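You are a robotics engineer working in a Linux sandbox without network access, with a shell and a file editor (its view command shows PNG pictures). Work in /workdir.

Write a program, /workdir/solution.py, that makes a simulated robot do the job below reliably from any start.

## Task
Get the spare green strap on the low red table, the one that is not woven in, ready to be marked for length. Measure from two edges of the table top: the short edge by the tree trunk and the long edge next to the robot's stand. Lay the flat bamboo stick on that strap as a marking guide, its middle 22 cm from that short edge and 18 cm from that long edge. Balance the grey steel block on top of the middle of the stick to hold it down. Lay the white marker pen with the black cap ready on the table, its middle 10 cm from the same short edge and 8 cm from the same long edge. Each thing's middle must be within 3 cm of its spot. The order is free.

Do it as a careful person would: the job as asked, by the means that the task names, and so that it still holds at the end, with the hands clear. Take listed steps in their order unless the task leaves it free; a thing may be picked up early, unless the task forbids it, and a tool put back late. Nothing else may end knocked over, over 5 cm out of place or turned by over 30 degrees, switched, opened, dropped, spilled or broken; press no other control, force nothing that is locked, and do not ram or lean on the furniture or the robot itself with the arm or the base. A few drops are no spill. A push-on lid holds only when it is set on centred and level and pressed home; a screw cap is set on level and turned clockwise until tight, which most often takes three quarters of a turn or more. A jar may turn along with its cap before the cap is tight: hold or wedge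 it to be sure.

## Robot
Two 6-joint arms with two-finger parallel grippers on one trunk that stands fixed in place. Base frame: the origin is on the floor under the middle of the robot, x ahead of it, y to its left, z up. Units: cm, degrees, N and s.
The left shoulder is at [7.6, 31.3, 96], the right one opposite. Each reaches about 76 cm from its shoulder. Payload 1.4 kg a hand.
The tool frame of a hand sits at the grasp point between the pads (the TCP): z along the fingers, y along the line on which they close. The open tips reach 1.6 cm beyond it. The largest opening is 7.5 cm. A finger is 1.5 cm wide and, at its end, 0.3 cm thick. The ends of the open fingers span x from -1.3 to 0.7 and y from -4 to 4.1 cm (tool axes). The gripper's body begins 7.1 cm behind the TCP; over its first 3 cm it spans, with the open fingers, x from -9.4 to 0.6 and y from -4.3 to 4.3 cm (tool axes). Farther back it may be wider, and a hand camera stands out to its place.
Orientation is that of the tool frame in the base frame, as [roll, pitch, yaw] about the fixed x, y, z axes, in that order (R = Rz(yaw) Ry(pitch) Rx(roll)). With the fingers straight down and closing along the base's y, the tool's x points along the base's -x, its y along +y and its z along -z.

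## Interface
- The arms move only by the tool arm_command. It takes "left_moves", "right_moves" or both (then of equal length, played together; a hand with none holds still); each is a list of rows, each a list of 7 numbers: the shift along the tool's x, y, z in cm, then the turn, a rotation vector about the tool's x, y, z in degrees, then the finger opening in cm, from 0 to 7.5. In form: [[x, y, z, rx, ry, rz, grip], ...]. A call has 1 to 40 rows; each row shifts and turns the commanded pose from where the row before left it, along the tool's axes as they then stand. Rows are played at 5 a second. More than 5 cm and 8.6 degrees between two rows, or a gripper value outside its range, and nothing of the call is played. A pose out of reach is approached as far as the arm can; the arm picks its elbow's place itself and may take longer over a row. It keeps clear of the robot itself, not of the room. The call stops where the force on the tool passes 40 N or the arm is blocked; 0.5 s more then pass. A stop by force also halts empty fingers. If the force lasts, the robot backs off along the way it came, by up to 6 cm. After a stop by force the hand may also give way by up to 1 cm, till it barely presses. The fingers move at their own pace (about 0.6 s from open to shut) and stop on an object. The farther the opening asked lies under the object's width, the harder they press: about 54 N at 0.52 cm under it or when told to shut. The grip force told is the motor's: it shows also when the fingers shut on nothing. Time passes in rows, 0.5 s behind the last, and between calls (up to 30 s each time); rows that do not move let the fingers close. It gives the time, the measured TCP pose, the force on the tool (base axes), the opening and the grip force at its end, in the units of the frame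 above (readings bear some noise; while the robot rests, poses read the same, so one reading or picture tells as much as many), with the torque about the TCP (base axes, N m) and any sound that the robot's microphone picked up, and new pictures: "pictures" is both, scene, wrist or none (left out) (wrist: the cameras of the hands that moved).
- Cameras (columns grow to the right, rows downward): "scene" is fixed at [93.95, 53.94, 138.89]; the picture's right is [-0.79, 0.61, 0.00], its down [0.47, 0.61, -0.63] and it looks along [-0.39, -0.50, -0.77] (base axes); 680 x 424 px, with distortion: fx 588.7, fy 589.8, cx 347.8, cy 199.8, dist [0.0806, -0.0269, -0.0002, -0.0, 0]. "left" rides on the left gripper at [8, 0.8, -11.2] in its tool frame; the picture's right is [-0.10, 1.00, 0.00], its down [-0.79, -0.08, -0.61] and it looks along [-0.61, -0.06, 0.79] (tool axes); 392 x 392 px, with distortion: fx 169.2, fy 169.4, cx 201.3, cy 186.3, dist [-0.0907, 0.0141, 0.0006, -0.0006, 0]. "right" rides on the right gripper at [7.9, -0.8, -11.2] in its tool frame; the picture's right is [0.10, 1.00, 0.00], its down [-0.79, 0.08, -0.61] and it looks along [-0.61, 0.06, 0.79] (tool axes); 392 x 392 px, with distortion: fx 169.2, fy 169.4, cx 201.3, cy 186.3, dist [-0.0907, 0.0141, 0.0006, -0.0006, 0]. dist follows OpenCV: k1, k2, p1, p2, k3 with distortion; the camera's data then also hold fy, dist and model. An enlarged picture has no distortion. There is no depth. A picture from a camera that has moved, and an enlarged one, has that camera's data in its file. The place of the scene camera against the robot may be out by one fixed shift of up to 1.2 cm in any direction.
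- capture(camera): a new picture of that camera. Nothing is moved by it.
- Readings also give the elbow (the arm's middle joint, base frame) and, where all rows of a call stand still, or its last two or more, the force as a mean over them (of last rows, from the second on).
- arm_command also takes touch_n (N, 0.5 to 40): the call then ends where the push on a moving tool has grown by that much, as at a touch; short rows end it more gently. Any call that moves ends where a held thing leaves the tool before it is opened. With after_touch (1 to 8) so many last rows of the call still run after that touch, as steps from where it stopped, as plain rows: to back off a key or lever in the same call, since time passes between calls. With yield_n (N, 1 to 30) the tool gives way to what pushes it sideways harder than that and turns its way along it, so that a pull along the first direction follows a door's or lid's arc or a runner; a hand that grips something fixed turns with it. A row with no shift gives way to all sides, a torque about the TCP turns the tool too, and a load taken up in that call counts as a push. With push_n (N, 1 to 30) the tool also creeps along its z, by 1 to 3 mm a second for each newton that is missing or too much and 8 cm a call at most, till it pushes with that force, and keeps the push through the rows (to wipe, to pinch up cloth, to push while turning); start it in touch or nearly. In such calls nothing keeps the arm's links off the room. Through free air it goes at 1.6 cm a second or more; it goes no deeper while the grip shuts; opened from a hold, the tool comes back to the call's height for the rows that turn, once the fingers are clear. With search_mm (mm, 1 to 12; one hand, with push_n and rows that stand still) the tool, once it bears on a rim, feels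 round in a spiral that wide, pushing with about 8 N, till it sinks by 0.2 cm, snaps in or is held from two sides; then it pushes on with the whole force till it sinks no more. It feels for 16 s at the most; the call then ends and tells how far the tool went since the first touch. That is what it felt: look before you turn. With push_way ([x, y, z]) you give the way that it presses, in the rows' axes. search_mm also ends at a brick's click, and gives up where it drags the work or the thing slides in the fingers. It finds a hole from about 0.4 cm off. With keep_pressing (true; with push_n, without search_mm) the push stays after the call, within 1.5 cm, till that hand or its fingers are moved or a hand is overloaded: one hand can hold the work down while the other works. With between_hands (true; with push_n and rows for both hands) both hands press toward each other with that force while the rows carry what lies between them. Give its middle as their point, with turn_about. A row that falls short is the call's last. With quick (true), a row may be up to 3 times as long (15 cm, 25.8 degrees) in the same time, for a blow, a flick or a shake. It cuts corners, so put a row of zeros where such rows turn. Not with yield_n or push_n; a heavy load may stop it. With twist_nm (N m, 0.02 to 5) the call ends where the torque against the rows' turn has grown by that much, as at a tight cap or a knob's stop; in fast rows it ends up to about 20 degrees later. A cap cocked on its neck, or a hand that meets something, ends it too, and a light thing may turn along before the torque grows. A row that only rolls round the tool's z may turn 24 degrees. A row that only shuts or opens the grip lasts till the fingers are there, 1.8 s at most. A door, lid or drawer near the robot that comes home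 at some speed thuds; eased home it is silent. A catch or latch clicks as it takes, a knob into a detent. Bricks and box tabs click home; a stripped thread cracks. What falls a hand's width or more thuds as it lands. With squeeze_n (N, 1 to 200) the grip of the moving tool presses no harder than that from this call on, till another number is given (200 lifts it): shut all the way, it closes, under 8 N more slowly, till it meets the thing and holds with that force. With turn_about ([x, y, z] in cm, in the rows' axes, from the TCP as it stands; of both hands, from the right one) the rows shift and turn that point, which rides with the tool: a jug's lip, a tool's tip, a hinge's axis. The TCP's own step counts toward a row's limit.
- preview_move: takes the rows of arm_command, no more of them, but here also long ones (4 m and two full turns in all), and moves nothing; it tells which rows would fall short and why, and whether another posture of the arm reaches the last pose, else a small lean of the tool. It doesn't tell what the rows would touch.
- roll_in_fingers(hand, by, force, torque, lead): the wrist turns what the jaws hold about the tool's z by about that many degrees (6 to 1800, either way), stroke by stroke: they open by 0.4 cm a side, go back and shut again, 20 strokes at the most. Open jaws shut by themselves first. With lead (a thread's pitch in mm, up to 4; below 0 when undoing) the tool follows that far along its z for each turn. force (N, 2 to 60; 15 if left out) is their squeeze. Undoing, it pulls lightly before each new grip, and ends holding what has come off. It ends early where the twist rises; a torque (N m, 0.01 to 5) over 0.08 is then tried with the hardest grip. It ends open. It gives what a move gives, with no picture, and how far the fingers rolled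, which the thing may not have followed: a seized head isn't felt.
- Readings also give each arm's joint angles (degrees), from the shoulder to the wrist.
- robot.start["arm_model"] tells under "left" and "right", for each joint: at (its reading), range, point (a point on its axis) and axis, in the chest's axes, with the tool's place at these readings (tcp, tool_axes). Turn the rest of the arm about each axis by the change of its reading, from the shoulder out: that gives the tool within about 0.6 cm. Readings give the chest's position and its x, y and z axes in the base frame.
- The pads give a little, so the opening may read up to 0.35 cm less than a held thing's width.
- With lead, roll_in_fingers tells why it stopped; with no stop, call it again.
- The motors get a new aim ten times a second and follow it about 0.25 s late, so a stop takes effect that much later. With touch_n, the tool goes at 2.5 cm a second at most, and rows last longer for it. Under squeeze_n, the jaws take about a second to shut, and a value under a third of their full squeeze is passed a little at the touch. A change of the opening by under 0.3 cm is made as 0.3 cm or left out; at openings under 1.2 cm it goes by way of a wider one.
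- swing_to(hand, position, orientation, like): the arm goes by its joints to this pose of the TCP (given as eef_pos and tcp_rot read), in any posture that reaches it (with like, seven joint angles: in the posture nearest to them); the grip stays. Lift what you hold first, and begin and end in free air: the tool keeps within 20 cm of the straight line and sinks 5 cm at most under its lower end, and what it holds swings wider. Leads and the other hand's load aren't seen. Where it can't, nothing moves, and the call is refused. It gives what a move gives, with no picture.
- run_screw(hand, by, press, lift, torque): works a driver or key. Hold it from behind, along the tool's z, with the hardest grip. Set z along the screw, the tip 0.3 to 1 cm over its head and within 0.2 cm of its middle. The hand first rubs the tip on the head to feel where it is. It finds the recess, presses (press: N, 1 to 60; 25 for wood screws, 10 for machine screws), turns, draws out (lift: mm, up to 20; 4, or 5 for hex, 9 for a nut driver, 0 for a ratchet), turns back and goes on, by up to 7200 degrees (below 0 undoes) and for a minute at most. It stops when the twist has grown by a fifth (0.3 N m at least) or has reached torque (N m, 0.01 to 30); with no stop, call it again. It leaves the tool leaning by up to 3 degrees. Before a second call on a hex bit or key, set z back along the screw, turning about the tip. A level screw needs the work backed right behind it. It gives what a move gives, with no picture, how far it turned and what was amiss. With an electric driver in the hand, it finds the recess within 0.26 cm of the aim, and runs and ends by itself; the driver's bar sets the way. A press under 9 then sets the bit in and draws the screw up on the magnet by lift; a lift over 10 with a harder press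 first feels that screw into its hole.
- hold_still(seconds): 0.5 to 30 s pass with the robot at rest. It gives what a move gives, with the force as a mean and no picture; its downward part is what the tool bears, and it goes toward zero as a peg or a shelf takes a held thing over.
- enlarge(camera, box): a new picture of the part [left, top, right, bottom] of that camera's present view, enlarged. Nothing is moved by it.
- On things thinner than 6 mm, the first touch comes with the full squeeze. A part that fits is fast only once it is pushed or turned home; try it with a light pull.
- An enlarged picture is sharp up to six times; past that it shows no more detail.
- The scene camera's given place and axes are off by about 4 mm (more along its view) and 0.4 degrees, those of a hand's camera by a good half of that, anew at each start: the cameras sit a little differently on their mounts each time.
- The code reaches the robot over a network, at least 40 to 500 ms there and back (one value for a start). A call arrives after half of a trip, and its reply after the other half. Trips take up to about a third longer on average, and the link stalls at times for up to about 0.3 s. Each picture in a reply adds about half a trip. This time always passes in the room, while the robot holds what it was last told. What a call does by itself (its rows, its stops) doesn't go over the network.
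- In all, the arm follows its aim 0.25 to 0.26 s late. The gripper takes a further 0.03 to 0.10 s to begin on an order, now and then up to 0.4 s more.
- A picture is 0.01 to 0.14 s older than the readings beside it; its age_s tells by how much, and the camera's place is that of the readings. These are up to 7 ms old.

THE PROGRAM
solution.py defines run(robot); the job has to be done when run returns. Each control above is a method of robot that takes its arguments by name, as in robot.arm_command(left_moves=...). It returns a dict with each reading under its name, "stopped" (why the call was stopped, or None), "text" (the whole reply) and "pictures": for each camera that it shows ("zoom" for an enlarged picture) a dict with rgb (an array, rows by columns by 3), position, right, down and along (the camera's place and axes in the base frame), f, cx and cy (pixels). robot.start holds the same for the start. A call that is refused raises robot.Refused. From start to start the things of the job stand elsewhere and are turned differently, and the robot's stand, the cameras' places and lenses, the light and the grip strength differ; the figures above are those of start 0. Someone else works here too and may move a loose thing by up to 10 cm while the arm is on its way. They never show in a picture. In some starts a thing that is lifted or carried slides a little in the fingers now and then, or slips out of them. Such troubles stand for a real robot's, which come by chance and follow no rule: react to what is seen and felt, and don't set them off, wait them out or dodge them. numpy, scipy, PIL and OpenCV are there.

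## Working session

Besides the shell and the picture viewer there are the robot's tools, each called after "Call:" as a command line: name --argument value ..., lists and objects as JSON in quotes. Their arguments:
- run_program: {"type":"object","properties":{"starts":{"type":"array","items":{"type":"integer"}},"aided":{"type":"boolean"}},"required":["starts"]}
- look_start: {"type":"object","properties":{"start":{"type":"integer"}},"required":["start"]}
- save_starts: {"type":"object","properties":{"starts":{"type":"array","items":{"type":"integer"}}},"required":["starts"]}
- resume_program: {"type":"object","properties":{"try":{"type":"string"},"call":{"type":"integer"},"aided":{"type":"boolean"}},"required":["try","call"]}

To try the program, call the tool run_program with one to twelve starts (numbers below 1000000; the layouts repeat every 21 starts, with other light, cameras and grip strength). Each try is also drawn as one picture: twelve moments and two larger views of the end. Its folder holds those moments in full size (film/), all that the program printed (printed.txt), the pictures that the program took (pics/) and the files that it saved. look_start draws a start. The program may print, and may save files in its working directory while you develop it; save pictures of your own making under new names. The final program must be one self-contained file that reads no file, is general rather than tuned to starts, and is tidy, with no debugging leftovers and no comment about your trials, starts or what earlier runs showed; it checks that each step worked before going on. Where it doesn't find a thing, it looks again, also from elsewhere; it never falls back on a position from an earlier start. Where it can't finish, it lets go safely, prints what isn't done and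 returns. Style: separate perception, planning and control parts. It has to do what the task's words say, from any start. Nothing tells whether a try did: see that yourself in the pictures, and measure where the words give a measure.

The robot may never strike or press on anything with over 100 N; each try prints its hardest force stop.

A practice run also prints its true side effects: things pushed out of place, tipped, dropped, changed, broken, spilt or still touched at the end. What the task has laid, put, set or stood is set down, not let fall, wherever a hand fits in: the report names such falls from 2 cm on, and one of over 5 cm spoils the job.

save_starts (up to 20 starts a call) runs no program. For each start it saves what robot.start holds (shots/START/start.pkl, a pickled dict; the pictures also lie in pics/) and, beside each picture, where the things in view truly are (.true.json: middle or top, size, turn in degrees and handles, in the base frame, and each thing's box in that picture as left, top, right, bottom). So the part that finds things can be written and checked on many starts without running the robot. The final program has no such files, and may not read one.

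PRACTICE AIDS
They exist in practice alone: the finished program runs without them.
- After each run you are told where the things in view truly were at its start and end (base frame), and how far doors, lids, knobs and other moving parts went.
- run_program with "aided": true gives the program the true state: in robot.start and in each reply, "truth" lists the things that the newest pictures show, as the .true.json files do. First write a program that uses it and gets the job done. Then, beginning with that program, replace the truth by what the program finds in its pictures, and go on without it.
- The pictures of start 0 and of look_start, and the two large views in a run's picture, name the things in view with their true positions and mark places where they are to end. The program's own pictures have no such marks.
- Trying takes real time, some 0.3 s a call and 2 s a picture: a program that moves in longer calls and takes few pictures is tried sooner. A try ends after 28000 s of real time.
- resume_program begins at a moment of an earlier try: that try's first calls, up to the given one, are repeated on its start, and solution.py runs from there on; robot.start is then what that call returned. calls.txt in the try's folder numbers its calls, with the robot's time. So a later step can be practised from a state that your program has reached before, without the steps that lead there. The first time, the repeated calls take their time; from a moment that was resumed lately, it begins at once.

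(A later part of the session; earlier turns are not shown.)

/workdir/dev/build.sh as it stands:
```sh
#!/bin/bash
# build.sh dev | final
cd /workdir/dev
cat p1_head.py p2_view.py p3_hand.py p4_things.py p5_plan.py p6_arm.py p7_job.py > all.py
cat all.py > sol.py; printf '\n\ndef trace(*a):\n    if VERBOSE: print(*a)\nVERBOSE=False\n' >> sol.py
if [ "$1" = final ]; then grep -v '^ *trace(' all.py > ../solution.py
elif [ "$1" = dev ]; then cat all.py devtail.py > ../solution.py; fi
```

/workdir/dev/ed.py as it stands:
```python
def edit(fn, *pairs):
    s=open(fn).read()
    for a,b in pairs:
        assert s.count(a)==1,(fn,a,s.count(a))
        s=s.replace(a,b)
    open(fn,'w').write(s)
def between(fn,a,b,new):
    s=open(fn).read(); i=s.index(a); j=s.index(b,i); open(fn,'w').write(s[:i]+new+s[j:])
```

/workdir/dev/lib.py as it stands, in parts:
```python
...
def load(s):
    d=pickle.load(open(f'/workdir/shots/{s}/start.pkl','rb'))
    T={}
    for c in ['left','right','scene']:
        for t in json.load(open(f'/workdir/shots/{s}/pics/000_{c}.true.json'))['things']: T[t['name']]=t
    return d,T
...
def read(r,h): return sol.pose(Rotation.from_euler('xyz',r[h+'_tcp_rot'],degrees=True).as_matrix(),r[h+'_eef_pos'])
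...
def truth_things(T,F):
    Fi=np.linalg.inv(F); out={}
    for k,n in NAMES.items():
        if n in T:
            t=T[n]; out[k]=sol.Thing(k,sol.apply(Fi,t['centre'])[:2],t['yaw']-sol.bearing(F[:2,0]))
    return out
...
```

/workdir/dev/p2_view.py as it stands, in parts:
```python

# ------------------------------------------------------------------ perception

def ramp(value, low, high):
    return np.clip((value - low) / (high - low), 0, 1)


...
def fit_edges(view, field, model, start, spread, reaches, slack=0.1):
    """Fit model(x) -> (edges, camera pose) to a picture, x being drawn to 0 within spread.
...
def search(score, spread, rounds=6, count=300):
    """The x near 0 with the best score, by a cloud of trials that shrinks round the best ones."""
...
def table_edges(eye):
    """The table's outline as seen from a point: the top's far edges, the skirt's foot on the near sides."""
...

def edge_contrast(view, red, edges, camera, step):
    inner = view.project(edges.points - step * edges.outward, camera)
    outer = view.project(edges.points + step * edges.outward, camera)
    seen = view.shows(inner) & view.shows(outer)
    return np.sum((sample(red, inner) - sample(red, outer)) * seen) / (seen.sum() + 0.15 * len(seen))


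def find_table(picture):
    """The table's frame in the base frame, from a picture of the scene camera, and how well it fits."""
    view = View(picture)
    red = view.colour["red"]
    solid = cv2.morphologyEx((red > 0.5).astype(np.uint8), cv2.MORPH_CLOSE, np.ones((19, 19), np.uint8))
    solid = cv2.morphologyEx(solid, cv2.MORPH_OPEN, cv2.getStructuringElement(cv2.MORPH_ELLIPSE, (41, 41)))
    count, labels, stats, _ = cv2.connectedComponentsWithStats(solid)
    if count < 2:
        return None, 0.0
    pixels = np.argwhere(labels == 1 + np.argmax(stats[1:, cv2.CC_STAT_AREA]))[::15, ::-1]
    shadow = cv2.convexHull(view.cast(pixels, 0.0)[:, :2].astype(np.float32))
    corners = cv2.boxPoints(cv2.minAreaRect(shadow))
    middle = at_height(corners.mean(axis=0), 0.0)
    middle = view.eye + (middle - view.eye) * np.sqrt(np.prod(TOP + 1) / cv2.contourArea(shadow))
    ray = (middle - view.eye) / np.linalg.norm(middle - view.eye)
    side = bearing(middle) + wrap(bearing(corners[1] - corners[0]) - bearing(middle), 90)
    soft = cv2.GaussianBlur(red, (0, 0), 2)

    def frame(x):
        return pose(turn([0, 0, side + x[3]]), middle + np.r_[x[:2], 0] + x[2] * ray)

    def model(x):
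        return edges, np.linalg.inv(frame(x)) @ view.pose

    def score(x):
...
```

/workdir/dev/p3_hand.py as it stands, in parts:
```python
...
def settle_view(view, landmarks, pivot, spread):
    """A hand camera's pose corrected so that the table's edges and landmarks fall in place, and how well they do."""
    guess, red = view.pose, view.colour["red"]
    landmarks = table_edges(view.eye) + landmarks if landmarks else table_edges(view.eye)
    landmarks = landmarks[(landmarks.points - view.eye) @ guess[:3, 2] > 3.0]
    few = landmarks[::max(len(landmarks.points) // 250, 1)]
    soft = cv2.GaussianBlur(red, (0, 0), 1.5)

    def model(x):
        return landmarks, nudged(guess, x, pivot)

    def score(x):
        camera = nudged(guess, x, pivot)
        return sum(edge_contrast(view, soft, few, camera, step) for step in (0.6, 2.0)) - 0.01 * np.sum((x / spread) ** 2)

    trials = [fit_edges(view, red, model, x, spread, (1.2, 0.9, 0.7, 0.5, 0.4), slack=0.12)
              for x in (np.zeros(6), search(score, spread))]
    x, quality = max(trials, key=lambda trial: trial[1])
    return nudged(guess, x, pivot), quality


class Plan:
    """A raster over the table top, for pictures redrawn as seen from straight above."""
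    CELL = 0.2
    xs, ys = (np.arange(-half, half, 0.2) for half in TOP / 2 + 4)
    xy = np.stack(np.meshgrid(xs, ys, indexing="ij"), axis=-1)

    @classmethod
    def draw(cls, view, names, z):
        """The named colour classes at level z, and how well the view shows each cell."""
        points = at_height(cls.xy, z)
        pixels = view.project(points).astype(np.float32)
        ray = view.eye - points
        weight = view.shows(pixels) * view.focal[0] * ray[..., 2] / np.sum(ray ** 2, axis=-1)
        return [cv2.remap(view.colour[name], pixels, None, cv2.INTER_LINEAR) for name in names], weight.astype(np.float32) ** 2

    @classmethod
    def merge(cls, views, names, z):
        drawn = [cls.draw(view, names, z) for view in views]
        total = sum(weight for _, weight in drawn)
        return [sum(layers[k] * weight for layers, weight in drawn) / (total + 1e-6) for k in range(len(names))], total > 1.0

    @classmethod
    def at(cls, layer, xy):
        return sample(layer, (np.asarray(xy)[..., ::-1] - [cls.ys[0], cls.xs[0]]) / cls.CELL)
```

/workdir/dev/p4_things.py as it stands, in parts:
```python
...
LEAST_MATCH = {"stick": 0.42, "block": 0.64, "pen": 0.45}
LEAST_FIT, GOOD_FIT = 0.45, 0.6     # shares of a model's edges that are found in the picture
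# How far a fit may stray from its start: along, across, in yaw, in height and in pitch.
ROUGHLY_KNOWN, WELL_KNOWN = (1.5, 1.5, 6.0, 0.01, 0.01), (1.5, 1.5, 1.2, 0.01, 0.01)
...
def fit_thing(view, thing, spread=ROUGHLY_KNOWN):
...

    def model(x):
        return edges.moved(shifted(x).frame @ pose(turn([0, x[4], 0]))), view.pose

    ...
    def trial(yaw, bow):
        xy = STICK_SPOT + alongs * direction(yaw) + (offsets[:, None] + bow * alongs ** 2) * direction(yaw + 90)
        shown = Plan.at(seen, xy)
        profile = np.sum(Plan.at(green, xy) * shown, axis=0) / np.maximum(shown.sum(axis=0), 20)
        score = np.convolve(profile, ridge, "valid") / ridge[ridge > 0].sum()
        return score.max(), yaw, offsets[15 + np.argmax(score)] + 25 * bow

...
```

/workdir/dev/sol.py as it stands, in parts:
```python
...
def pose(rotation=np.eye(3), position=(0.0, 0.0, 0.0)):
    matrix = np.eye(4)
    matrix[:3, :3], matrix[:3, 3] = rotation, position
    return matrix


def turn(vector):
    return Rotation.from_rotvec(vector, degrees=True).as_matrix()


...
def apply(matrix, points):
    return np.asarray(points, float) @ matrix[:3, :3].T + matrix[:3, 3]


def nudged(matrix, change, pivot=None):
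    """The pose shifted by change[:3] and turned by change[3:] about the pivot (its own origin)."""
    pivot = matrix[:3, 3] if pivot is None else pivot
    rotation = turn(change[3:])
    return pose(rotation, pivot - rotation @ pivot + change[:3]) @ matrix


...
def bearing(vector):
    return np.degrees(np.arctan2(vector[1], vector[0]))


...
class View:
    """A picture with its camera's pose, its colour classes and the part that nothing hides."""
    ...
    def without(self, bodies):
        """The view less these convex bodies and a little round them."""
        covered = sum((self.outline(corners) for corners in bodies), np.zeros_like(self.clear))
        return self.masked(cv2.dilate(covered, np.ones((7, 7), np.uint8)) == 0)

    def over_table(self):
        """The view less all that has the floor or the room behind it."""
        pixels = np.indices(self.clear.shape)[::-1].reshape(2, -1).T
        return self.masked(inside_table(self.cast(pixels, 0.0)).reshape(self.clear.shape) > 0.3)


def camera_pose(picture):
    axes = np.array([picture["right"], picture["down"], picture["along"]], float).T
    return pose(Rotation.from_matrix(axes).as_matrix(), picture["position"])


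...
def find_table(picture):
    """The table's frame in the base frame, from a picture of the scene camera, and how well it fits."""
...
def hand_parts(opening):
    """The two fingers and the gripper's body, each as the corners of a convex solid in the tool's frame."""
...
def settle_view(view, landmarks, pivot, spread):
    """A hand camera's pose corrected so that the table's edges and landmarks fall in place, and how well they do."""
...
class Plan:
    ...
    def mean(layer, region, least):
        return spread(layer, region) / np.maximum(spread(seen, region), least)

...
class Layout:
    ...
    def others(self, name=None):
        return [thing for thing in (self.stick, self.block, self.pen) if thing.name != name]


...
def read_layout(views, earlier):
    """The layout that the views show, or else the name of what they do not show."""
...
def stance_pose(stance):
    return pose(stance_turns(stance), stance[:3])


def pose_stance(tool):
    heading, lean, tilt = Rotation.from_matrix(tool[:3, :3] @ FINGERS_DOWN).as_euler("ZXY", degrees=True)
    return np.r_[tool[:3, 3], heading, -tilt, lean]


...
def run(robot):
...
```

Call:
save_starts --starts '[2060,2061,2062,2063,2064,2065,2066,2067,2068,2069,2070,2071,2072,2073,2074,2075,2076,2077,2078,2079]'

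```text
shots/2060: start.pkl, pics/000_scene.true.json, pics/000_right.true.json, pics/000_left.true.json
shots/2061: start.pkl, pics/000_scene.true.json, pics/000_right.true.json, pics/000_left.true.json
shots/2062: start.pkl, pics/000_scene.true.json, pics/000_right.true.json, pics/000_left.true.json
shots/2063: start.pkl, pics/000_scene.true.json, pics/000_right.true.json, pics/000_left.true.json
shots/2064: start.pkl, pics/000_scene.true.json, pics/000_right.true.json, pics/000_left.true.json
shots/2065: start.pkl, pics/000_scene.true.json, pics/000_right.true.json, pics/000_left.true.json
shots/2066: start.pkl, pics/000_scene.true.json, pics/000_right.true.json, pics/000_left.true.json
shots/2067: start.pkl, pics/000_scene.true.json, pics/000_right.true.json, pics/000_left.true.json
shots/2068: start.pkl, pics/000_scene.true.json, pics/000_right.true.json, pics/000_left.true.json
shots/2069: start.pkl, pics/000_scene.true.json, pics/000_right.true.json, pics/000_left.true.json
shots/2070: start.pkl, pics/000_scene.true.json, pics/000_right.true.json, pics/000_left.true.json
shots/2071: start.pkl, pics/000_scene.true.json, pics/000_right.true.json, pics/000_left.true.json
shots/2072: start.pkl, pics/000_scene.true.json, pics/000_right.true.json, pics/000_left.true.json
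shots/2073: start.pkl, pics/000_scene.true.json, pics/000_right.true.json, pics/000_left.true.json
shots/2074: start.pkl, pics/000_scene.true.json, pics/000_right.true.json, pics/000_left.true.json
shots/2075: start.pkl, pics/000_scene.true.json, pics/000_right.true.json, pics/000_left.true.json
shots/2076: start.pkl, pics/000_scene.true.json, pics/000_right.true.json, pics/000_left.true.json
shots/2077: start.pkl, pics/000_scene.true.json, pics/000_right.true.json, pics/000_left.true.json
shots/2078: start.pkl, pics/000_scene.true.json, pics/000_right.true.json, pics/000_left.true.json
shots/2079: start.pkl, pics/000_scene.true.json, pics/000_right.true.json, pics/000_left.true.json
```

```bash
cd /workdir/dev && cat > t_table.py <<'E'
import os; os.environ['OMP_NUM_THREADS']='1'; os.environ['OPENBLAS_NUM_THREADS']='1'
from lib import *; import sol, time, sys
from multiprocessing import Pool
cv2.setNumThreads(1)
def one(s):
    d,T=load(s); t0=time.time()
    F,q=sol.find_table(d['pictures']['scene']); t=T['red table top']
    e=F[:3,3]-t['top']; ray=np.array(t['top'])-d['pictures']['scene']['position']; ray/=np.linalg.norm(ray)
    return [s,*e,e@ray,sol.bearing(F[:2,0])-(t['yaw']-90),q,time.time()-t0]
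S=sorted(int(s) for s in os.listdir('../shots') if s.isdigit())
E=np.array(Pool(2).map(one,S))
for e in E:
    if np.linalg.norm(e[1:4])>2.2 or abs(e[5])>1 or e[6]<0.6: print(int(e[0]),int(e[0])%21,e[1:])
print(len(E),np.mean(E,0)[1:],np.std(E,0)[1:],np.percentile(E[:,6],[0,5,25,50]))
E
time python3 t_table.py
```

```text
24 3 [-1.45  0.95  0.45 -0.42 -1.03  0.55  1.7 ]
118 13 [-2.71 -3.03 -3.46  4.86  1.82  0.63  1.64]
2011 16 [-2.18 -0.34  0.04  1.4  -0.26  0.87  1.24]
2014 19 [ 1.55 -0.91  0.33  0.95  0.43  0.55  1.85]
2027 11 [-2.54  0.19  0.78  0.21  0.54  0.88  1.1 ]
2039 2 [ 0.77 -0.75  0.4  -0.65  1.07  0.82  1.12]
2041 4 [ 1.12  0.04  1.   -1.14  0.23  0.59  1.47]
2047 10 [-1.84 -0.31  1.18  0.36 -0.25  0.72  1.51]
2068 10 [-0.63 -1.06  0.3   0.8  -0.14  0.57  2.4 ]
2076 18 [-1.52 -0.11  1.83 -0.85  0.32  0.88  1.03]
140 [-0.2  -0.16  0.48 -0.18  0.17  0.83  1.37] [0.92 0.68 0.67 0.91 0.33 0.07 0.36] [0.55 0.69 0.82 0.86]
real	1m39.116s
user	2m45.533s
sys	0m0.995s
```

Call:
save_starts --starts '[100,101,102,103,104,105,106,107,108,109,110,111,112,113,114,115,116,117,119,120]'

```text
shots/100: start.pkl, pics/000_scene.true.json, pics/000_right.true.json, pics/000_left.true.json
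shots/101: start.pkl, pics/000_scene.true.json, pics/000_right.true.json, pics/000_left.true.json
shots/102: start.pkl, pics/000_scene.true.json, pics/000_right.true.json, pics/000_left.true.json
shots/103: start.pkl, pics/000_scene.true.json, pics/000_right.true.json, pics/000_left.true.json
shots/104: start.pkl, pics/000_scene.true.json, pics/000_right.true.json, pics/000_left.true.json
shots/105: start.pkl, pics/000_scene.true.json, pics/000_right.true.json, pics/000_left.true.json
shots/106: start.pkl, pics/000_scene.true.json, pics/000_right.true.json, pics/000_left.true.json
shots/107: start.pkl, pics/000_scene.true.json, pics/000_right.true.json, pics/000_left.true.json
shots/108: start.pkl, pics/000_scene.true.json, pics/000_right.true.json, pics/000_left.true.json
shots/109: start.pkl, pics/000_scene.true.json, pics/000_right.true.json, pics/000_left.true.json
shots/110: start.pkl, pics/000_scene.true.json, pics/000_right.true.json, pics/000_left.true.json
shots/111: start.pkl, pics/000_scene.true.json, pics/000_right.true.json, pics/000_left.true.json
shots/112: start.pkl, pics/000_scene.true.json, pics/000_right.true.json, pics/000_left.true.json
shots/113: start.pkl, pics/000_scene.true.json, pics/000_right.true.json, pics/000_left.true.json
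shots/114: start.pkl, pics/000_scene.true.json, pics/000_right.true.json, pics/000_left.true.json
shots/115: start.pkl, pics/000_scene.true.json, pics/000_right.true.json, pics/000_left.true.json
shots/116: start.pkl, pics/000_scene.true.json, pics/000_right.true.json, pics/000_left.true.json
shots/117: start.pkl, pics/000_scene.true.json, pics/000_right.true.json, pics/000_left.true.json
shots/119: start.pkl, pics/000_scene.true.json, pics/000_right.true.json, pics/000_left.true.json
shots/120: start.pkl, pics/000_scene.true.json, pics/000_right.true.json, pics/000_left.true.json
```

Call:
save_starts --starts '[122,53,54,57,58,71]'

```text
shots/122: start.pkl, pics/000_scene.true.json, pics/000_right.true.json, pics/000_left.true.json
shots/53: start.pkl, pics/000_scene.true.json, pics/000_right.true.json, pics/000_left.true.json
shots/54: start.pkl, pics/000_scene.true.json, pics/000_right.true.json, pics/000_left.true.json
shots/57: start.pkl, pics/000_scene.true.json, pics/000_right.true.json, pics/000_left.true.json
shots/58: start.pkl, pics/000_scene.true.json, pics/000_right.true.json, pics/000_left.true.json
shots/71: start.pkl, pics/000_scene.true.json, pics/000_right.true.json, pics/000_left.true.json
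```

```bash
cd /workdir/runs; for r in 0{09,10,11,12,13,14,15,16,17,18,19}_*; do echo $r $(ls $r/pics | grep png | sed -n 4,7p); done; cat 019_start118/printed.txt; ls 019_start118
```

```text
009_start1 003_left.png 004_right.png 006_scene.png 010_left.png
009_start13 003_left.png 004_right.png 006_scene.png 010_right.png
009_start14 003_left.png 004_right.png 006_scene.png 010_left.png
009_start4 004_left.png 005_right.png 006_scene.png 010_right.png
010_start13 003_left.png 005_right.png 006_scene.png 010_right.png
010_start14 003_left.png 004_right.png 006_scene.png 010_left.png
010_start25 004_left.png 005_right.png 006_scene.png 010_left.png
011_start5 004_left.png 005_right.png 006_scene.png 010_left.png
011_start6 004_left.png 005_right.png 006_scene.png 010_left.png
011_start7 003_left.png 004_right.png 006_scene.png 010_right.png
011_start8 003_left.png 004_right.png 006_scene.png 010_left.png
012_start10 004_left.png 005_right.png 006_scene.png 010_right.png
012_start7 003_left.png 005_right.png 006_scene.png 010_right.png
012_start9 004_left.png 005_right.png 006_scene.png 010_right.png
013_start53 003_left.png 004_right.png 009_right.png 012_right.png
013_start54 004_left.png 005_right.png 009_left.png 012_left.png
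013_start57 004_left.png 005_right.png 009_left.png 012_left.png
013_start58 003_left.png 004_right.png 009_right.png 012_right.png
014_start16 004_left.png 005_right.png 006_scene.png 010_right.png
014_start17 004_left.png 005_right.png 006_scene.png 010_right.png
014_start20 004_left.png 005_right.png 006_scene.png 010_right.png
014_start71 003_left.png 004_right.png 006_scene.png 010_left.png
015_start11 003_left.png 004_right.png 006_scene.png 010_right.png
015_start18 004_left.png 005_right.png 006_scene.png 010_left.png
015_start19 004_left.png 005_right.png 006_scene.png 010_left.png
016_start100 004_left.png 005_right.png 009_right.png 012_right.png
016_start101 004_left.png 005_right.png 009_right.png 012_right.png
016_start102 003_left.png 004_right.png 009_left.png 012_left.png
016_start103 004_left.png 005_right.png 009_left.png 012_left.png
016_start104 003_left.png 005_right.png 009_right.png 012_right.png
016_start105 004_left.png 005_right.png 009_left.png 012_left.png
017_start106 004_left.png 005_right.png 009_left.png 012_left.png
017_start107 004_left.png 005_right.png 009_left.png 012_left.png
017_start108 004_left.png 005_right.png 009_right.png 012_right.png
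017_start109 003_left.png 005_right.png 009_left.png 012_left.png
017_start110 004_left.png 005_right.png 009_left.png 012_left.png
017_start122 004_left.png 005_right.png 009_right.png 012_right.png
018_start111 004_left.png 005_right.png 009_left.png 012_left.png
018_start112 003_left.png 004_right.png 009_right.png 012_right.png
018_start113 004_left.png 005_right.png 009_left.png 012_left.png
018_start114 004_left.png 005_right.png 009_right.png 012_right.png
018_start115 004_left.png 005_right.png 009_right.png 012_right.png
019_start116 004_left.png 005_right.png 009_right.png 012_right.png
019_start117 003_left.png 004_right.png 009_left.png 012_left.png
019_start118 004_left.png 005_right.png 009_right.png 012_right.png
019_start119 004_left.png 005_right.png 010_left.png 012_left.png
019_start120 003_left.png 005_right.png 009_left.png 012_left.png
Stopped: the stick is not to be seen
Not done: the bamboo stick does not lie at its spot on the spare strap.
Not done: the steel block is not balanced on the stick.
Not done: the marker pen does not lie at its spot.
calls.txt
film
film.png
pics
printed.txt
solution.py
```

```bash
cd /workdir/dev && cat > t_first.py <<'E'
import os; os.environ['OMP_NUM_THREADS']='1'; os.environ['OPENBLAS_NUM_THREADS']='1'
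import sys,json,glob
from lib import *
from multiprocessing import Pool
cv2.setNumThreads(1)
NOISE=float(sys.argv[1]); SEED=int(sys.argv[2]) if len(sys.argv)>2 else 0
def one(run):
    s=int(run.split('start')[1]); st,T=load(s); P=run+'/pics/'
    def pic(n):
        d=json.load(open(n[:-4]+'.json')); d['rgb']=cv2.imread(n)[:,:,::-1].copy(); return d
    F,q=sol.find_table(st['pictures']['scene'])
    rng=np.random.default_rng(s+1000*SEED)
    F=sol.nudged(F,np.r_[rng.normal(size=3)*NOISE,0,0,rng.normal()*NOISE*0.7])
    t=T['red table top']; G=sol.pose(sol.turn([0,0,t['yaw']-90]),t['top']); TT=truth_things(T,G)
    V=[];Q=[]
    for hand in ('left','right'):
        n=sorted(glob.glob(P+f'*_{hand}.png'))[1]
        mount=np.linalg.inv(read(st,hand))@sol.camera_pose(st['pictures'][hand])
        view=sol.View(pic(n)); rd=sol.pose_stance(np.linalg.inv(F)@view.pose@np.linalg.inv(mount))
        tool=sol.stance_pose(rd); view.pose=tool@mount
        view=view.without([sol.apply(tool,p) for p in sol.hand_parts(7.5)])
        cam,q=sol.settle_view(view,None,tool[:3,3],np.array([1.3,1.3,1.3,3.5,3.5,3.5])); view.pose=cam; Q.append(q)
        if q>sol.LEAST_FIT: V.append(view.over_table())
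    log=[]; mt=sol.measure_thing; mm=sol.match_thing
    def mt2(*a,**k):
        r=mt(*a,**k); log.append(round(float(r[1]),2)); return r
    def mm2(*a,**k):
        r=mm(*a,**k); log.append(f'{a[1][0]}{r[1]:.2f}'); return r
    sol.measure_thing,sol.match_thing=mt2,mm2
    L=sol.read_layout(V,None) if V else 'views'
    sol.measure_thing,sol.match_thing=mt,mm
    if isinstance(L,str): err=None
    else: err=np.array([np.linalg.norm(x.xy-TT[x.name].xy) if x.name in TT else np.nan for x in L.others()])
    return run.split('/')[-1],s%21,np.array(Q),L if err is None else err,log
R=sorted(r for r in glob.glob('../runs/*') if int(r.split('/')[-1][:3])>=11)
if len(sys.argv)>3: R=[r for r in R if any(r.endswith('start'+k) for k in sys.argv[3].split(','))]
out=Pool(2).map(one,R,1)
bad=0
for o in out:
    b=isinstance(o[3],str) or np.nanmax(o[3])>1.0 or min(o[2])<0.6; bad+=b
    if b or os.environ.get('ALL'): print(*o,'BAD' if b else '')
print(len(out),'bad',bad,'mean err',np.nanmean([o[3] for o in out if not isinstance(o[3],str)],0),'q',np.percentile([o[2] for o in out],[0,10,50]))
E
time ALL=1 python3 t_first.py 0
```

```text
011_start5 5 [0.91 0.92] [0.43 0.28 0.82] ['b0.75', 1.0, 's0.92', 1.0, 'p0.70', 0.84] 
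011_start6 6 [0.92 0.95] [0.45 0.51 0.5 ] ['b0.99', 1.0, 's0.95', 0.98, 'p0.78', 0.99] 
011_start7 7 [0.92 0.92] [0.19 0.21 0.3 ] ['b0.97', 0.99, 's0.91', 1.0, 'p0.85', 0.99] 
011_start8 8 [0.89 0.92] [0.59 0.34 0.37] ['b0.99', 1.0, 's0.90', 0.89, 'p0.71', 0.98] 
012_start10 10 [0.89 0.95] [0.33 0.46 0.58] ['b0.94', 0.96, 's0.89', 1.0, 'p0.92', 0.92] 
012_start7 7 [0.89 0.92] [0.14 0.32 0.29] ['b0.96', 0.99, 's0.91', 1.0, 'p0.85', 0.99] 
012_start9 9 [0.92 0.94] [0.35 0.37 0.51] ['b0.94', 0.95, 's0.91', 1.0, 'p0.79', 0.95] 
013_start53 11 [0.94 0.87] [0.34 0.23 0.86] ['b0.94', 1.0, 's0.88', 1.0, 'p0.77', 0.93] 
013_start54 12 [0.95 0.93] [0.27 0.36 1.15] ['b0.99', 1.0, 's0.91', 1.0, 'p0.78', 0.86] BAD
013_start57 15 [0.94 0.93] [0.29 0.29 0.73] ['b0.98', 1.0, 's0.88', 1.0, 'p0.89', 0.86] 
013_start58 16 [0.91 0.79] [0.63 0.59 0.3 ] ['b0.92', 0.98, 's0.88', 0.99, 'p0.60', 1.0] 
014_start16 16 [0.93 0.79] [0.35 0.29 0.51] ['b0.94', 0.99, 's0.78', 1.03, 'p0.77', 1.0] 
014_start17 17 [0.93 0.92] [0.61 0.35 0.47] ['b0.95', 0.99, 's0.92', 1.0, 'p0.88', 0.97] 
014_start20 20 [0.92 0.86] [0.3  0.32 0.59] ['b0.93', 0.99, 's0.80', 1.0, 'p0.82', 1.0] 
014_start71 8 [0.91 0.93] [0.52 0.39 0.5 ] ['b1.00', 1.0, 's0.85', 1.0, 'p0.89', 0.96] 
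015_start11 11 [0.92 0.91] [0.39 0.37 0.83] ['b0.94', 0.99, 's0.87', 1.0, 'p0.84', 0.99] 
015_start18 18 [0.85 0.9 ] [0.67 0.44 0.54] ['b0.97', 1.0, 's0.91', 0.89, 'p0.86', 0.84] 
015_start19 19 [0.93 0.81] [0.49 0.3  0.59] ['b1.00', 1.0, 's0.86', 1.0, 'p0.74', 0.91] 
016_start100 16 [0.9  0.77] [0.37 0.29 0.23] ['b0.94', 0.99, 's0.86', 1.0, 'p0.59', 0.98] 
016_start101 17 [0.92 0.92] [0.67 0.31 0.41] ['b0.96', 1.0, 's0.93', 0.99, 'p0.89', 0.98] 
016_start102 18 [0.89 0.91] [0.44 0.32 0.35] ['b0.98', 1.0, 's0.93', 1.0, 'p0.88', 0.97] 
016_start103 19 [0.93 0.83] [0.1  0.32 0.68] ['b0.99', 1.0, 's0.93', 1.0, 'p0.83', 0.88] 
016_start104 20 [0.92 0.92] [0.4  0.35 0.59] ['b0.93', 1.0, 's0.90', 1.0, 'p0.79', 1.0] 
016_start105 0 [0.95 0.94] [0.42 0.29 0.6 ] ['b0.93', 1.0, 's0.92', 1.0, 'p0.88', 0.97] 
017_start106 1 [0.93 0.93] [0.54 0.32 0.49] ['b0.93', 0.93, 's0.90', 0.98, 'p0.85', 0.98] 
017_start107 2 [0.87 0.92] [0.33 0.37 0.43] ['b0.99', 1.0, 's0.85', 1.0, 'p0.90', 0.94] 
017_start108 3 [0.91 0.91] [0.63 0.6  0.56] ['b0.94', 0.95, 's0.72', 1.0, 'p0.89', 0.92] 
017_start109 4 [0.91 0.89] [0.21 0.37 0.36] ['b0.99', 1.0, 's0.84', 1.0, 'p0.62', 0.99] 
017_start110 5 [0.89 0.91] [0.55 0.49 0.46] ['b0.94', 0.99, 's0.91', 1.0, 'p0.89', 0.97] 
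017_start122 17 [0.89 0.91] [0.67 0.35 0.33] ['b0.94', 0.98, 's0.89', 0.88, 'p0.83', 0.98] 
018_start111 6 [0.89 0.93] [0.37 0.37 0.54] ['b0.99', 1.0, 's0.91', 1.0, 'p0.84', 0.88] 
018_start112 7 [0.9  0.92] [0.28 0.25 0.43] ['b0.95', 0.98, 's0.94', 1.0, 'p0.74', 1.0] 
018_start113 8 [0.92 0.93] [0.38 0.37 0.61] ['b1.00', 1.0, 's0.77', 0.99, 'p0.91', 0.95] 
018_start114 9 [0.91 0.94] [0.38 0.36 0.47] ['b0.95', 0.93, 's0.89', 1.0, 'p0.84', 0.97] 
018_start115 10 [0.94 0.94] [0.37 0.46 0.52] ['b0.95', 1.0, 's0.90', 1.0, 'p0.90', 0.97] 
019_start116 11 [0.94 0.94] [0.48 0.29 0.74] ['b0.93', 1.0, 's0.94', 1.0, 'p0.76', 0.99] 
019_start117 12 [0.94 0.9 ] [0.33 0.3  0.96] ['b0.99', 1.0, 's0.83', 1.0, 'p0.83', 0.91] 
019_start118 13 [0.68 0.87] [67.82  1.96  0.59] ['b0.87', 0.89, 's0.49', 0.59, 'p0.80', 0.96] BAD
019_start119 14 [0.89 0.91] [0.24 0.24 0.47] ['b0.95', 0.98, 's0.94', 1.0, 'p0.90', 0.92] 
019_start120 15 [0.94 0.91] [0.35 0.46 0.78] ['b0.99', 1.0, 's0.93', 1.0, 'p0.87', 0.86] 
40 bad 2 mean err [2.09 0.4  0.55] q [0.68 0.86 0.92]
real	2m10.060s
user	3m27.856s
sys	0m1.450s
```

```bash
cd /workdir/dev && cp p2_view.py p2_view.v19 && cp p3_hand.py p3_hand.v19 && cp p4_things.py p4_things.v19 && cp p5_plan.py p5_plan.v19 && cp p7_job.py p7_job.v19 && cp ../solution.py solution_v19.py
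(time python3 t_first.py 1.5 0) 2>&1 | cut -c1-200
python3 - <<'E'
from ed import *
edit('p2_view.py',
('''def edge_contrast(view, red''','''def unbroken(red):
    """The red top as it would look without the narrow things on it, whose sides could be taken for its edge."""
    return cv2.morphologyEx(red, cv2.MORPH_CLOSE, np.ones((19, 19), np.uint8))


def edge_contrast(view, red'''),
('''    red = view.colour["red"]
    solid = cv2.morphologyEx((red > 0.5).astype(np.uint8), cv2.MORPH_CLOSE, np.ones((19, 19), np.uint8))
    solid = cv2.morphologyEx(solid, cv2.MORPH_OPEN, cv2.getStructuringElement(cv2.MORPH_ELLIPSE, (41, 41)))
''','''    red = view.colour["red"]
    solid = cv2.morphologyEx((unbroken(red) > 0.5).astype(np.uint8), cv2.MORPH_OPEN,
                             cv2.getStructuringElement(cv2.MORPH_ELLIPSE, (41, 41)))
'''),
('soft = cv2.GaussianBlur(red, (0, 0), 2)','soft = cv2.GaussianBlur(unbroken(red), (0, 0), 2)'))
edit('p3_hand.py',
('''    guess, red = view.pose, view.colour["red"]
''','''    guess, red = view.pose, view.colour["red"]
    soft = cv2.GaussianBlur(red if landmarks else unbroken(red), (0, 0), 1.5)
'''),
('''    soft = cv2.GaussianBlur(red, (0, 0), 1.5)

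    def model''','''
    def model'''))
E
./build.sh x; python3 t_table.py
```

```text
011_start6 6 [0.89 0.72] [0.53 0.6  1.8 ] ['b0.99', 1.0, 's0.92', 0.92, 'p0.77', 1.0] BAD
013_start54 12 [0.93 0.93] [0.36 0.34 1.14] ['b0.99', 1.0, 's0.90', 0.99, 'p0.78', 0.86] BAD
019_start118 13 [0.71 0.87] [67.71  1.86  0.45] ['b0.85', 0.89, 's0.56', 0.64, 'p0.78', 0.95] BAD
40 bad 3 mean err [2.11 0.41 0.6 ] q [0.71 0.85 0.92]

real	2m7.173s
user	3m34.556s
sys	0m1.261s
24 3 [-1.45  0.95  0.44 -0.42 -1.03  0.56  1.11]
2011 16 [-2.18 -0.34  0.04  1.4  -0.26  0.87  0.97]
2014 19 [ 1.55 -0.91  0.33  0.95  0.43  0.55  1.07]
2027 11 [-2.54  0.19  0.78  0.21  0.54  0.88  1.06]
2039 2 [ 0.77 -0.75  0.4  -0.65  1.07  0.82  0.98]
2041 4 [ 1.12  0.04  1.   -1.14  0.23  0.59  1.04]
2047 10 [-1.85 -0.32  1.17  0.36 -0.25  0.72  1.27]
2068 10 [-0.63 -1.05  0.31  0.79 -0.15  0.57  1.07]
2076 18 [-1.52 -0.11  1.83 -0.85  0.32  0.88  1.33]
166 [-0.15 -0.13  0.49 -0.22  0.17  0.84  1.43] [0.86 0.66 0.57 0.78 0.31 0.07 0.51] [0.55 0.7  0.81 0.86]
```

```bash
cd /workdir/dev && (time python3 t_first.py 1.5 0; python3 t_first.py 2.0 1) 2>&1 | cut -c1-200; ALL=1 python3 t_first.py 0 0 118
```

```text
011_start8 8 [0.64 0.92] [1.88 2.46 0.3 ] ['b0.96', 0.89, 's0.76', 0.88, 'p0.68', 1.0] BAD
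013_start54 12 [0.93 0.93] [0.36 0.34 1.14] ['b0.99', 1.0, 's0.90', 0.99, 'p0.78', 0.86] BAD
019_start117 12 [0.94 0.89] [0.34 0.33 1.  ] ['b0.99', 1.0, 's0.84', 1.0, 'p0.84', 0.88] BAD
40 bad 3 mean err [0.46 0.43 0.58] q [0.64 0.85 0.92]

real	2m9.085s
user	3m42.810s
sys	0m1.747s
011_start8 8 [0.51 0.67] [ 1.59  3.85 51.92] ['b0.78', 0.82, 's0.65', 0.84, 'p0.79', 0.33] BAD
013_start54 12 [0.94 0.93] [0.35 0.36 1.08] ['b0.98', 1.0, 's0.88', 1.0, 'p0.77', 0.87] BAD
019_start117 12 [0.92 0.88] [0.22 0.27 1.34] ['b0.99', 1.0, 's0.85', 1.0, 'p0.87', 0.85] BAD
40 bad 3 mean err [0.45 0.48 1.88] q [0.51 0.84 0.91]
019_start118 13 [0.85 0.91] [0.27 0.63 0.42] ['b0.96', 1.0, 's0.92', 1.0, 'p0.82', 0.96] 
1 bad 0 mean err [0.27 0.63 0.42] q [0.85 0.86 0.88]
```

```bash
cd /workdir/dev && python3 - <<'E'
from ed import *
between('p3_hand.py','    trials = [fit_edges','\n\nclass Plan','''    def fit(x):
        return fit_edges(view, red, model, x, spread, (1.2, 0.9, 0.7, 0.5, 0.4), slack=0.12)

    trials = [fit(np.zeros(6))]
    for widening in widenings:
        trials.append(fit(search(score, widening * spread)))
        x, quality = max(trials, key=lambda trial: trial[1])
        if quality > SURE_FIT:
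            break
    return nudged(guess, x, pivot), quality
''')
edit('p3_hand.py',('''    landmarks = table_edges(view.eye) + landmarks if''','''    widenings = (1.0,) if landmarks else (1.0, 1.5, 2.2)
    landmarks = table_edges(view.eye) + landmarks if'''))
edit('p4_things.py',('''LEAST_FIT, GOOD_FIT = 0.45, 0.6     # shares of a model's edges that are found in the picture
''',''))
edit('p2_view.py',('''# ------------------------------------------------------------------ perception
''','''# ------------------------------------------------------------------ perception

LEAST_FIT, GOOD_FIT, SURE_FIT = 0.45, 0.6, 0.75     # shares of a model's edges that are found in the picture

'''))
E
./build.sh x; sed -n 1,45p p3_hand.py
cat > t_all.py <<'E'
import os; os.environ['OMP_NUM_THREADS']='1'; os.environ['OPENBLAS_NUM_THREADS']='1'
import sys,json,glob
from lib import *
from multiprocessing import Pool
cv2.setNumThreads(1)
def one(run):
    s=int(run.split('start')[1]); st,T=load(s); P=run+'/pics/'
    def pic(n):
        d=json.load(open(n[:-4]+'.json')); d['rgb']=cv2.imread(n)[:,:,::-1].copy(); return d
    F,q=sol.find_table(st['pictures']['scene'])
    Ls=sorted(glob.glob(P+'*_left.png'))[1:]; pairs=[]
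    for l in Ls:
        k=int(l[-12:-9])
        for j in (1,2):
            r=P+f'{k+j:03d}_right.png'
            if os.path.exists(r): pairs.append((l,r)); break
    E={'left':np.zeros(6),'right':np.zeros(6)}; res=[]
    for k,pair in enumerate(pairs):
        V=[];Q=[]
        for hand,n in zip(('left','right'),pair):
            mount=np.linalg.inv(read(st,hand))@sol.camera_pose(st['pictures'][hand])
            view=sol.View(pic(n)); rd=sol.pose_stance(np.linalg.inv(F)@view.pose@np.linalg.inv(mount))
            tool=sol.stance_pose(rd+E[hand]); view.pose=tool@mount
            view=view.without([sol.apply(tool,p) for p in sol.hand_parts(7.5)])
            cam,q=sol.settle_view(view,None,tool[:3,3],np.array([0.8,0.8,0.6,2,2,2] if k else [1.3,1.3,1.3,3.5,3.5,3.5])); view.pose=cam; Q.append(q)
            E[hand]=sol.pose_stance(cam@np.linalg.inv(mount))-rd
            if q>sol.LEAST_FIT: V.append(view.over_table())
        if k==0: continue
        log=[]; mt=sol.measure_thing; mm=sol.match_thing
        def mt2(*a,**k):
            r=mt(*a,**k); log.append(round(float(r[1]),2)); return r
        def mm2(*a,**k):
            r=mm(*a,**k); log.append(round(r[1],2)); return r
        sol.measure_thing,sol.match_thing=mt2,mm2
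        L=sol.read_layout(V,None) if V else 'views'
        sol.measure_thing,sol.match_thing=mt,mm
        res.append((run.split('/')[-1],k,np.array(Q),L if isinstance(L,str) else np.array([x.xy for x in L.others()]).ravel().round(1),log))
    return res
R=sorted(r for r in glob.glob('../runs/*') if int(r.split('/')[-1][:3])>=int(sys.argv[1]))
out=sum(Pool(2).map(one,R,1),[])
pickle.dump(out,open('all.pkl','wb'))
for o in out:
    l=o[4]
    if isinstance(o[3],str) or min(o[2])<0.75 or min(l[1::2][:3])<0.8 or min(l[0::2][:3])<0.6: print(*o)
print(len(out))
E
time python3 t_all.py 16
```

```text
def hand_parts(opening):
    """The two fingers and the gripper's body, each as the corners of a convex solid in the tool's frame."""
    inner = opening / 2
    fingers = [np.vstack([box_corners((-0.9, 0.4), side * np.array([inner, inner + 0.3]), (1.6,)),
                          box_corners((-5.8, -0.2), side * np.array([inner - 0.3, inner + 3.6]), (-6.6,))])
               for side in (-1, 1)]
    return fingers + [box_corners((-9.4, 0.8), (-6.5, 6.5), (-7.1, -16.0))]


def settle_view(view, landmarks, pivot, spread):
    """A hand camera's pose corrected so that the table's edges and landmarks fall in place, and how well they do."""
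    guess, red = view.pose, view.colour["red"]
    soft = cv2.GaussianBlur(red if landmarks else unbroken(red), (0, 0), 1.5)
    widenings = (1.0,) if landmarks else (1.0, 1.5, 2.2)
    landmarks = table_edges(view.eye) + landmarks if landmarks else table_edges(view.eye)
    landmarks = landmarks[(landmarks.points - view.eye) @ guess[:3, 2] > 3.0]
    few = landmarks[::max(len(landmarks.points) // 250, 1)]

    def model(x):
        return landmarks, nudged(guess, x, pivot)

    def score(x):
        camera = nudged(guess, x, pivot)
        return sum(edge_contrast(view, soft, few, camera, step) for step in (0.6, 2.0)) - 0.01 * np.sum((x / spread) ** 2)

    def fit(x):
        return fit_edges(view, red, model, x, spread, (1.2, 0.9, 0.7, 0.5, 0.4), slack=0.12)

    trials = [fit(np.zeros(6))]
    for widening in widenings:
        trials.append(fit(search(score, widening * spread)))
        x, quality = max(trials, key=lambda trial: trial[1])
        if quality > SURE_FIT:
            break
    return nudged(guess, x, pivot), quality


class Plan:
    """A raster over the table top, for pictures redrawn as seen from straight above."""
    CELL = 0.2
    xs, ys = (np.arange(-half, half, 0.2) for half in TOP / 2 + 4)
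    xy = np.stack(np.meshgrid(xs, ys, indexing="ij"), axis=-1)

    @classmethod
016_start100 3 [0.9 0.9] stick [0.76, 0.89, 0.4, 0.6, 1.0]
016_start100 4 [0.93 0.91] stick [0.77, 0.88, 0.4, 0.93, 1.0]
016_start101 3 [0.94 0.94] [ -8.4   7.2  -5.4   8.6 -16.9 -17.5] [0.84, 0.98, 0.43, 0.65, 0.87, 0.99, 0.98]
016_start101 4 [0.92 0.9 ] [ -8.7   7.3  -5.4   8.6 -14.1  21.1] [0.84, 0.98, 0.42, 0.63, 0.71, 1.0, 1.0]
016_start102 3 [0.94 0.93] stick [0.79, 0.92, 0.35, 0.87, 0.98]
016_start102 4 [0.93 0.93] stick [0.77, 0.92, 0.35, 0.7, 0.98]
016_start103 3 [0.95 0.93] [ -6.7   8.6  -3.6   9.8  -5.5 -19.3] [0.81, 0.88, 0.47, 0.43, 0.74, 0.9, 0.87]
016_start103 4 [0.95 0.92] [ -6.7   8.6  -3.5   9.8 -13.9  21.4] [0.81, 0.88, 0.48, 0.44, 0.9, 1.0, 0.86]
016_start104 4 [0.93 0.92] stick [0.81, 0.83, 0.41, 0.78, 0.99]
016_start104 5 [0.95 0.92] stick [0.8, 0.84, 0.41, 0.85, 1.0]
016_start105 3 [0.92 0.95] [ -6.5   7.6  -3.5   9.6 -17.4 -20.6] [0.82, 0.88, 0.49, 0.64, 0.86, 0.98, 0.84]
016_start105 4 [0.94 0.93] [ -6.5   7.7  -3.5   9.6 -14.1  21.3] [0.83, 0.9, 0.46, 0.67, 0.87, 0.98, 0.85]
017_start106 4 [0.95 0.92] [ -6.6   8.7  -4.    9.7 -17.9 -19.4] [0.79, 0.89, 0.44, 0.28, 0.82, 0.86, 0.88]
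017_start106 5 [0.94 0.93] [ -7.1   7.9  -4.1   9.6 -14.   21. ] [0.79, 0.88, 0.43, 0.37, 0.86, 1.0, 0.86]
017_start107 3 [0.93 0.93] stick [0.78, 0.89, 0.37, 0.9, 0.93]
017_start107 4 [0.94 0.91] stick [0.77, 0.88, 0.38, 0.68, 0.99]
017_start108 3 [0.9  0.89] stick [0.76, 0.82, 0.4, 0.9, 0.87]
017_start108 4 [0.9  0.91] stick [0.77, 0.82, 0.41, 0.77, 1.0]
017_start109 3 [0.92 0.9 ] [ -6.9   7.6  -3.8   9.3 -14.3 -24.2] [0.73, 0.85, 0.52, 0.47, 0.65, 0.99, 0.84]
017_start109 4 [0.91 0.91] [ -7.1   7.9  -3.8   9.3 -13.6  21.1] [0.72, 0.83, 0.5, 0.46, 0.9, 1.0, 0.82]
017_start110 3 [0.91 0.94] stick [0.74, 0.87, 0.39, 0.88, 0.98]
017_start110 4 [0.93 0.91] stick [0.74, 0.86, 0.4, 0.85, 0.98]
017_start122 3 [0.92 0.93] [ -7.3   7.6  -4.2   9.1 -16.8 -17.6] [0.7, 0.85, 0.58, 0.47, 0.83, 0.99, 0.83]
017_start122 4 [0.91 0.92] [ -7.2   6.9  -4.2   9.  -14.   21. ] [0.7, 0.87, 0.56, 0.62, 0.69, 0.98, 0.85]
018_start111 3 [0.94 0.95] [ -6.7   8.3  -3.6   9.7 -19.3 -22.2] [0.79, 0.85, 0.49, 0.63, 0.83, 0.93, 0.84]
018_start111 4 [0.94 0.95] [ -6.7   8.4  -3.7   9.7 -13.5  21.9] [0.79, 0.82, 0.49, 0.58, 0.88, 1.0, 0.86]
018_start112 3 [0.91 0.92] [ -6.3   8.1  -3.    9.5  -5.2 -24.7] [0.78, 0.87, 0.43, 0.57, 0.76, 0.99, 0.86]
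018_start112 4 [0.91 0.93] [ -6.3   8.1  -3.1   9.5 -13.9  21.6] [0.79, 0.87, 0.47, 0.58, 0.87, 1.0, 0.89]
018_start113 2 [0.95 0.94] stick [0.78, 0.94, 0.24, 0.9, 0.95]
018_start113 3 [0.95 0.93] stick [0.78, 0.92, 0.25, 0.75, 0.99]
018_start114 3 [0.9  0.92] stick [0.74, 0.85, 0.37, 0.85, 0.99]
018_start114 4 [0.93 0.9 ] stick [0.75, 0.86, 0.36, 0.87, 1.0]
018_start115 4 [0.94 0.95] [ -6.5   7.7  -3.5   9.6 -19.3 -18.6] [0.83, 0.89, 0.44, 0.62, 0.9, 0.98, 0.86]
018_start115 5 [0.92 0.94] [ -6.3   7.9  -3.5   9.6 -14.4  21.1] [0.83, 0.89, 0.44, 0.65, 0.69, 1.0, 0.85]
019_start116 3 [0.95 0.95] [ -6.7   8.1  -3.8   9.9 -14.3 -21.4] [0.8, 0.86, 0.58, 0.58, 0.78, 0.92, 0.86]
019_start116 4 [0.95 0.94] [ -6.7   8.1  -3.8   9.9 -13.7  21.8] [0.8, 0.86, 0.56, 0.56, 0.85, 0.99, 0.86]
019_start117 3 [0.93 0.9 ] stick [0.79, 0.9, 0.42, 0.88, 0.87]
019_start117 4 [0.92 0.89] stick [0.8, 0.9, 0.4, 0.89, 1.0]
019_start118 2 [0.91 0.92] pen [0.93, 0.86, 0.92, 1.0, 0.26]
019_start118 3 [0.9  0.84] pen [0.85, 0.84, 0.82, 1.0, 0.41]
019_start118 4 [0.89 0.87] pen [0.93, 0.89, 0.93, 0.99, 0.25]
019_start119 4 [0.9  0.92] [ -5.8   8.4  -3.1  10.   -1.2 -26.3] [0.81, 0.92, 0.55, 0.68, 0.87, 0.98, 0.92]
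019_start119 5 [0.92 0.93] [ -6.1   8.5  -3.1  10.   -4.5 -24.2] [0.8, 0.91, 0.53, 0.62, 0.84, 1.0, 0.9]
019_start119 6 [0.94 0.95] [ -6.2   8.7  -3.1  10.   -9.7 -14. ] [0.81, 0.91, 0.54, 0.57, 0.52, 0.53, 0.89]
019_start119 7 [0.94 0.93] [ -6.    8.1  -3.1  10.  -12.3  21.6] [0.8, 0.91, 0.53, 0.65, 0.85, 1.0, 0.89]
019_start120 3 [0.94 0.9 ] [ -7.    8.5  -4.    9.7 -10.7 -18.9] [0.82, 0.89, 0.44, 0.56, 0.87, 0.87, 0.87]
019_start120 4 [0.93 0.89] [ -6.7   8.3  -4.    9.7 -14.1  21.2] [0.83, 0.9, 0.44, 0.6, 0.71, 1.0, 0.88]
93
real	4m2.325s
user	7m6.019s
sys	0m3.179s
```

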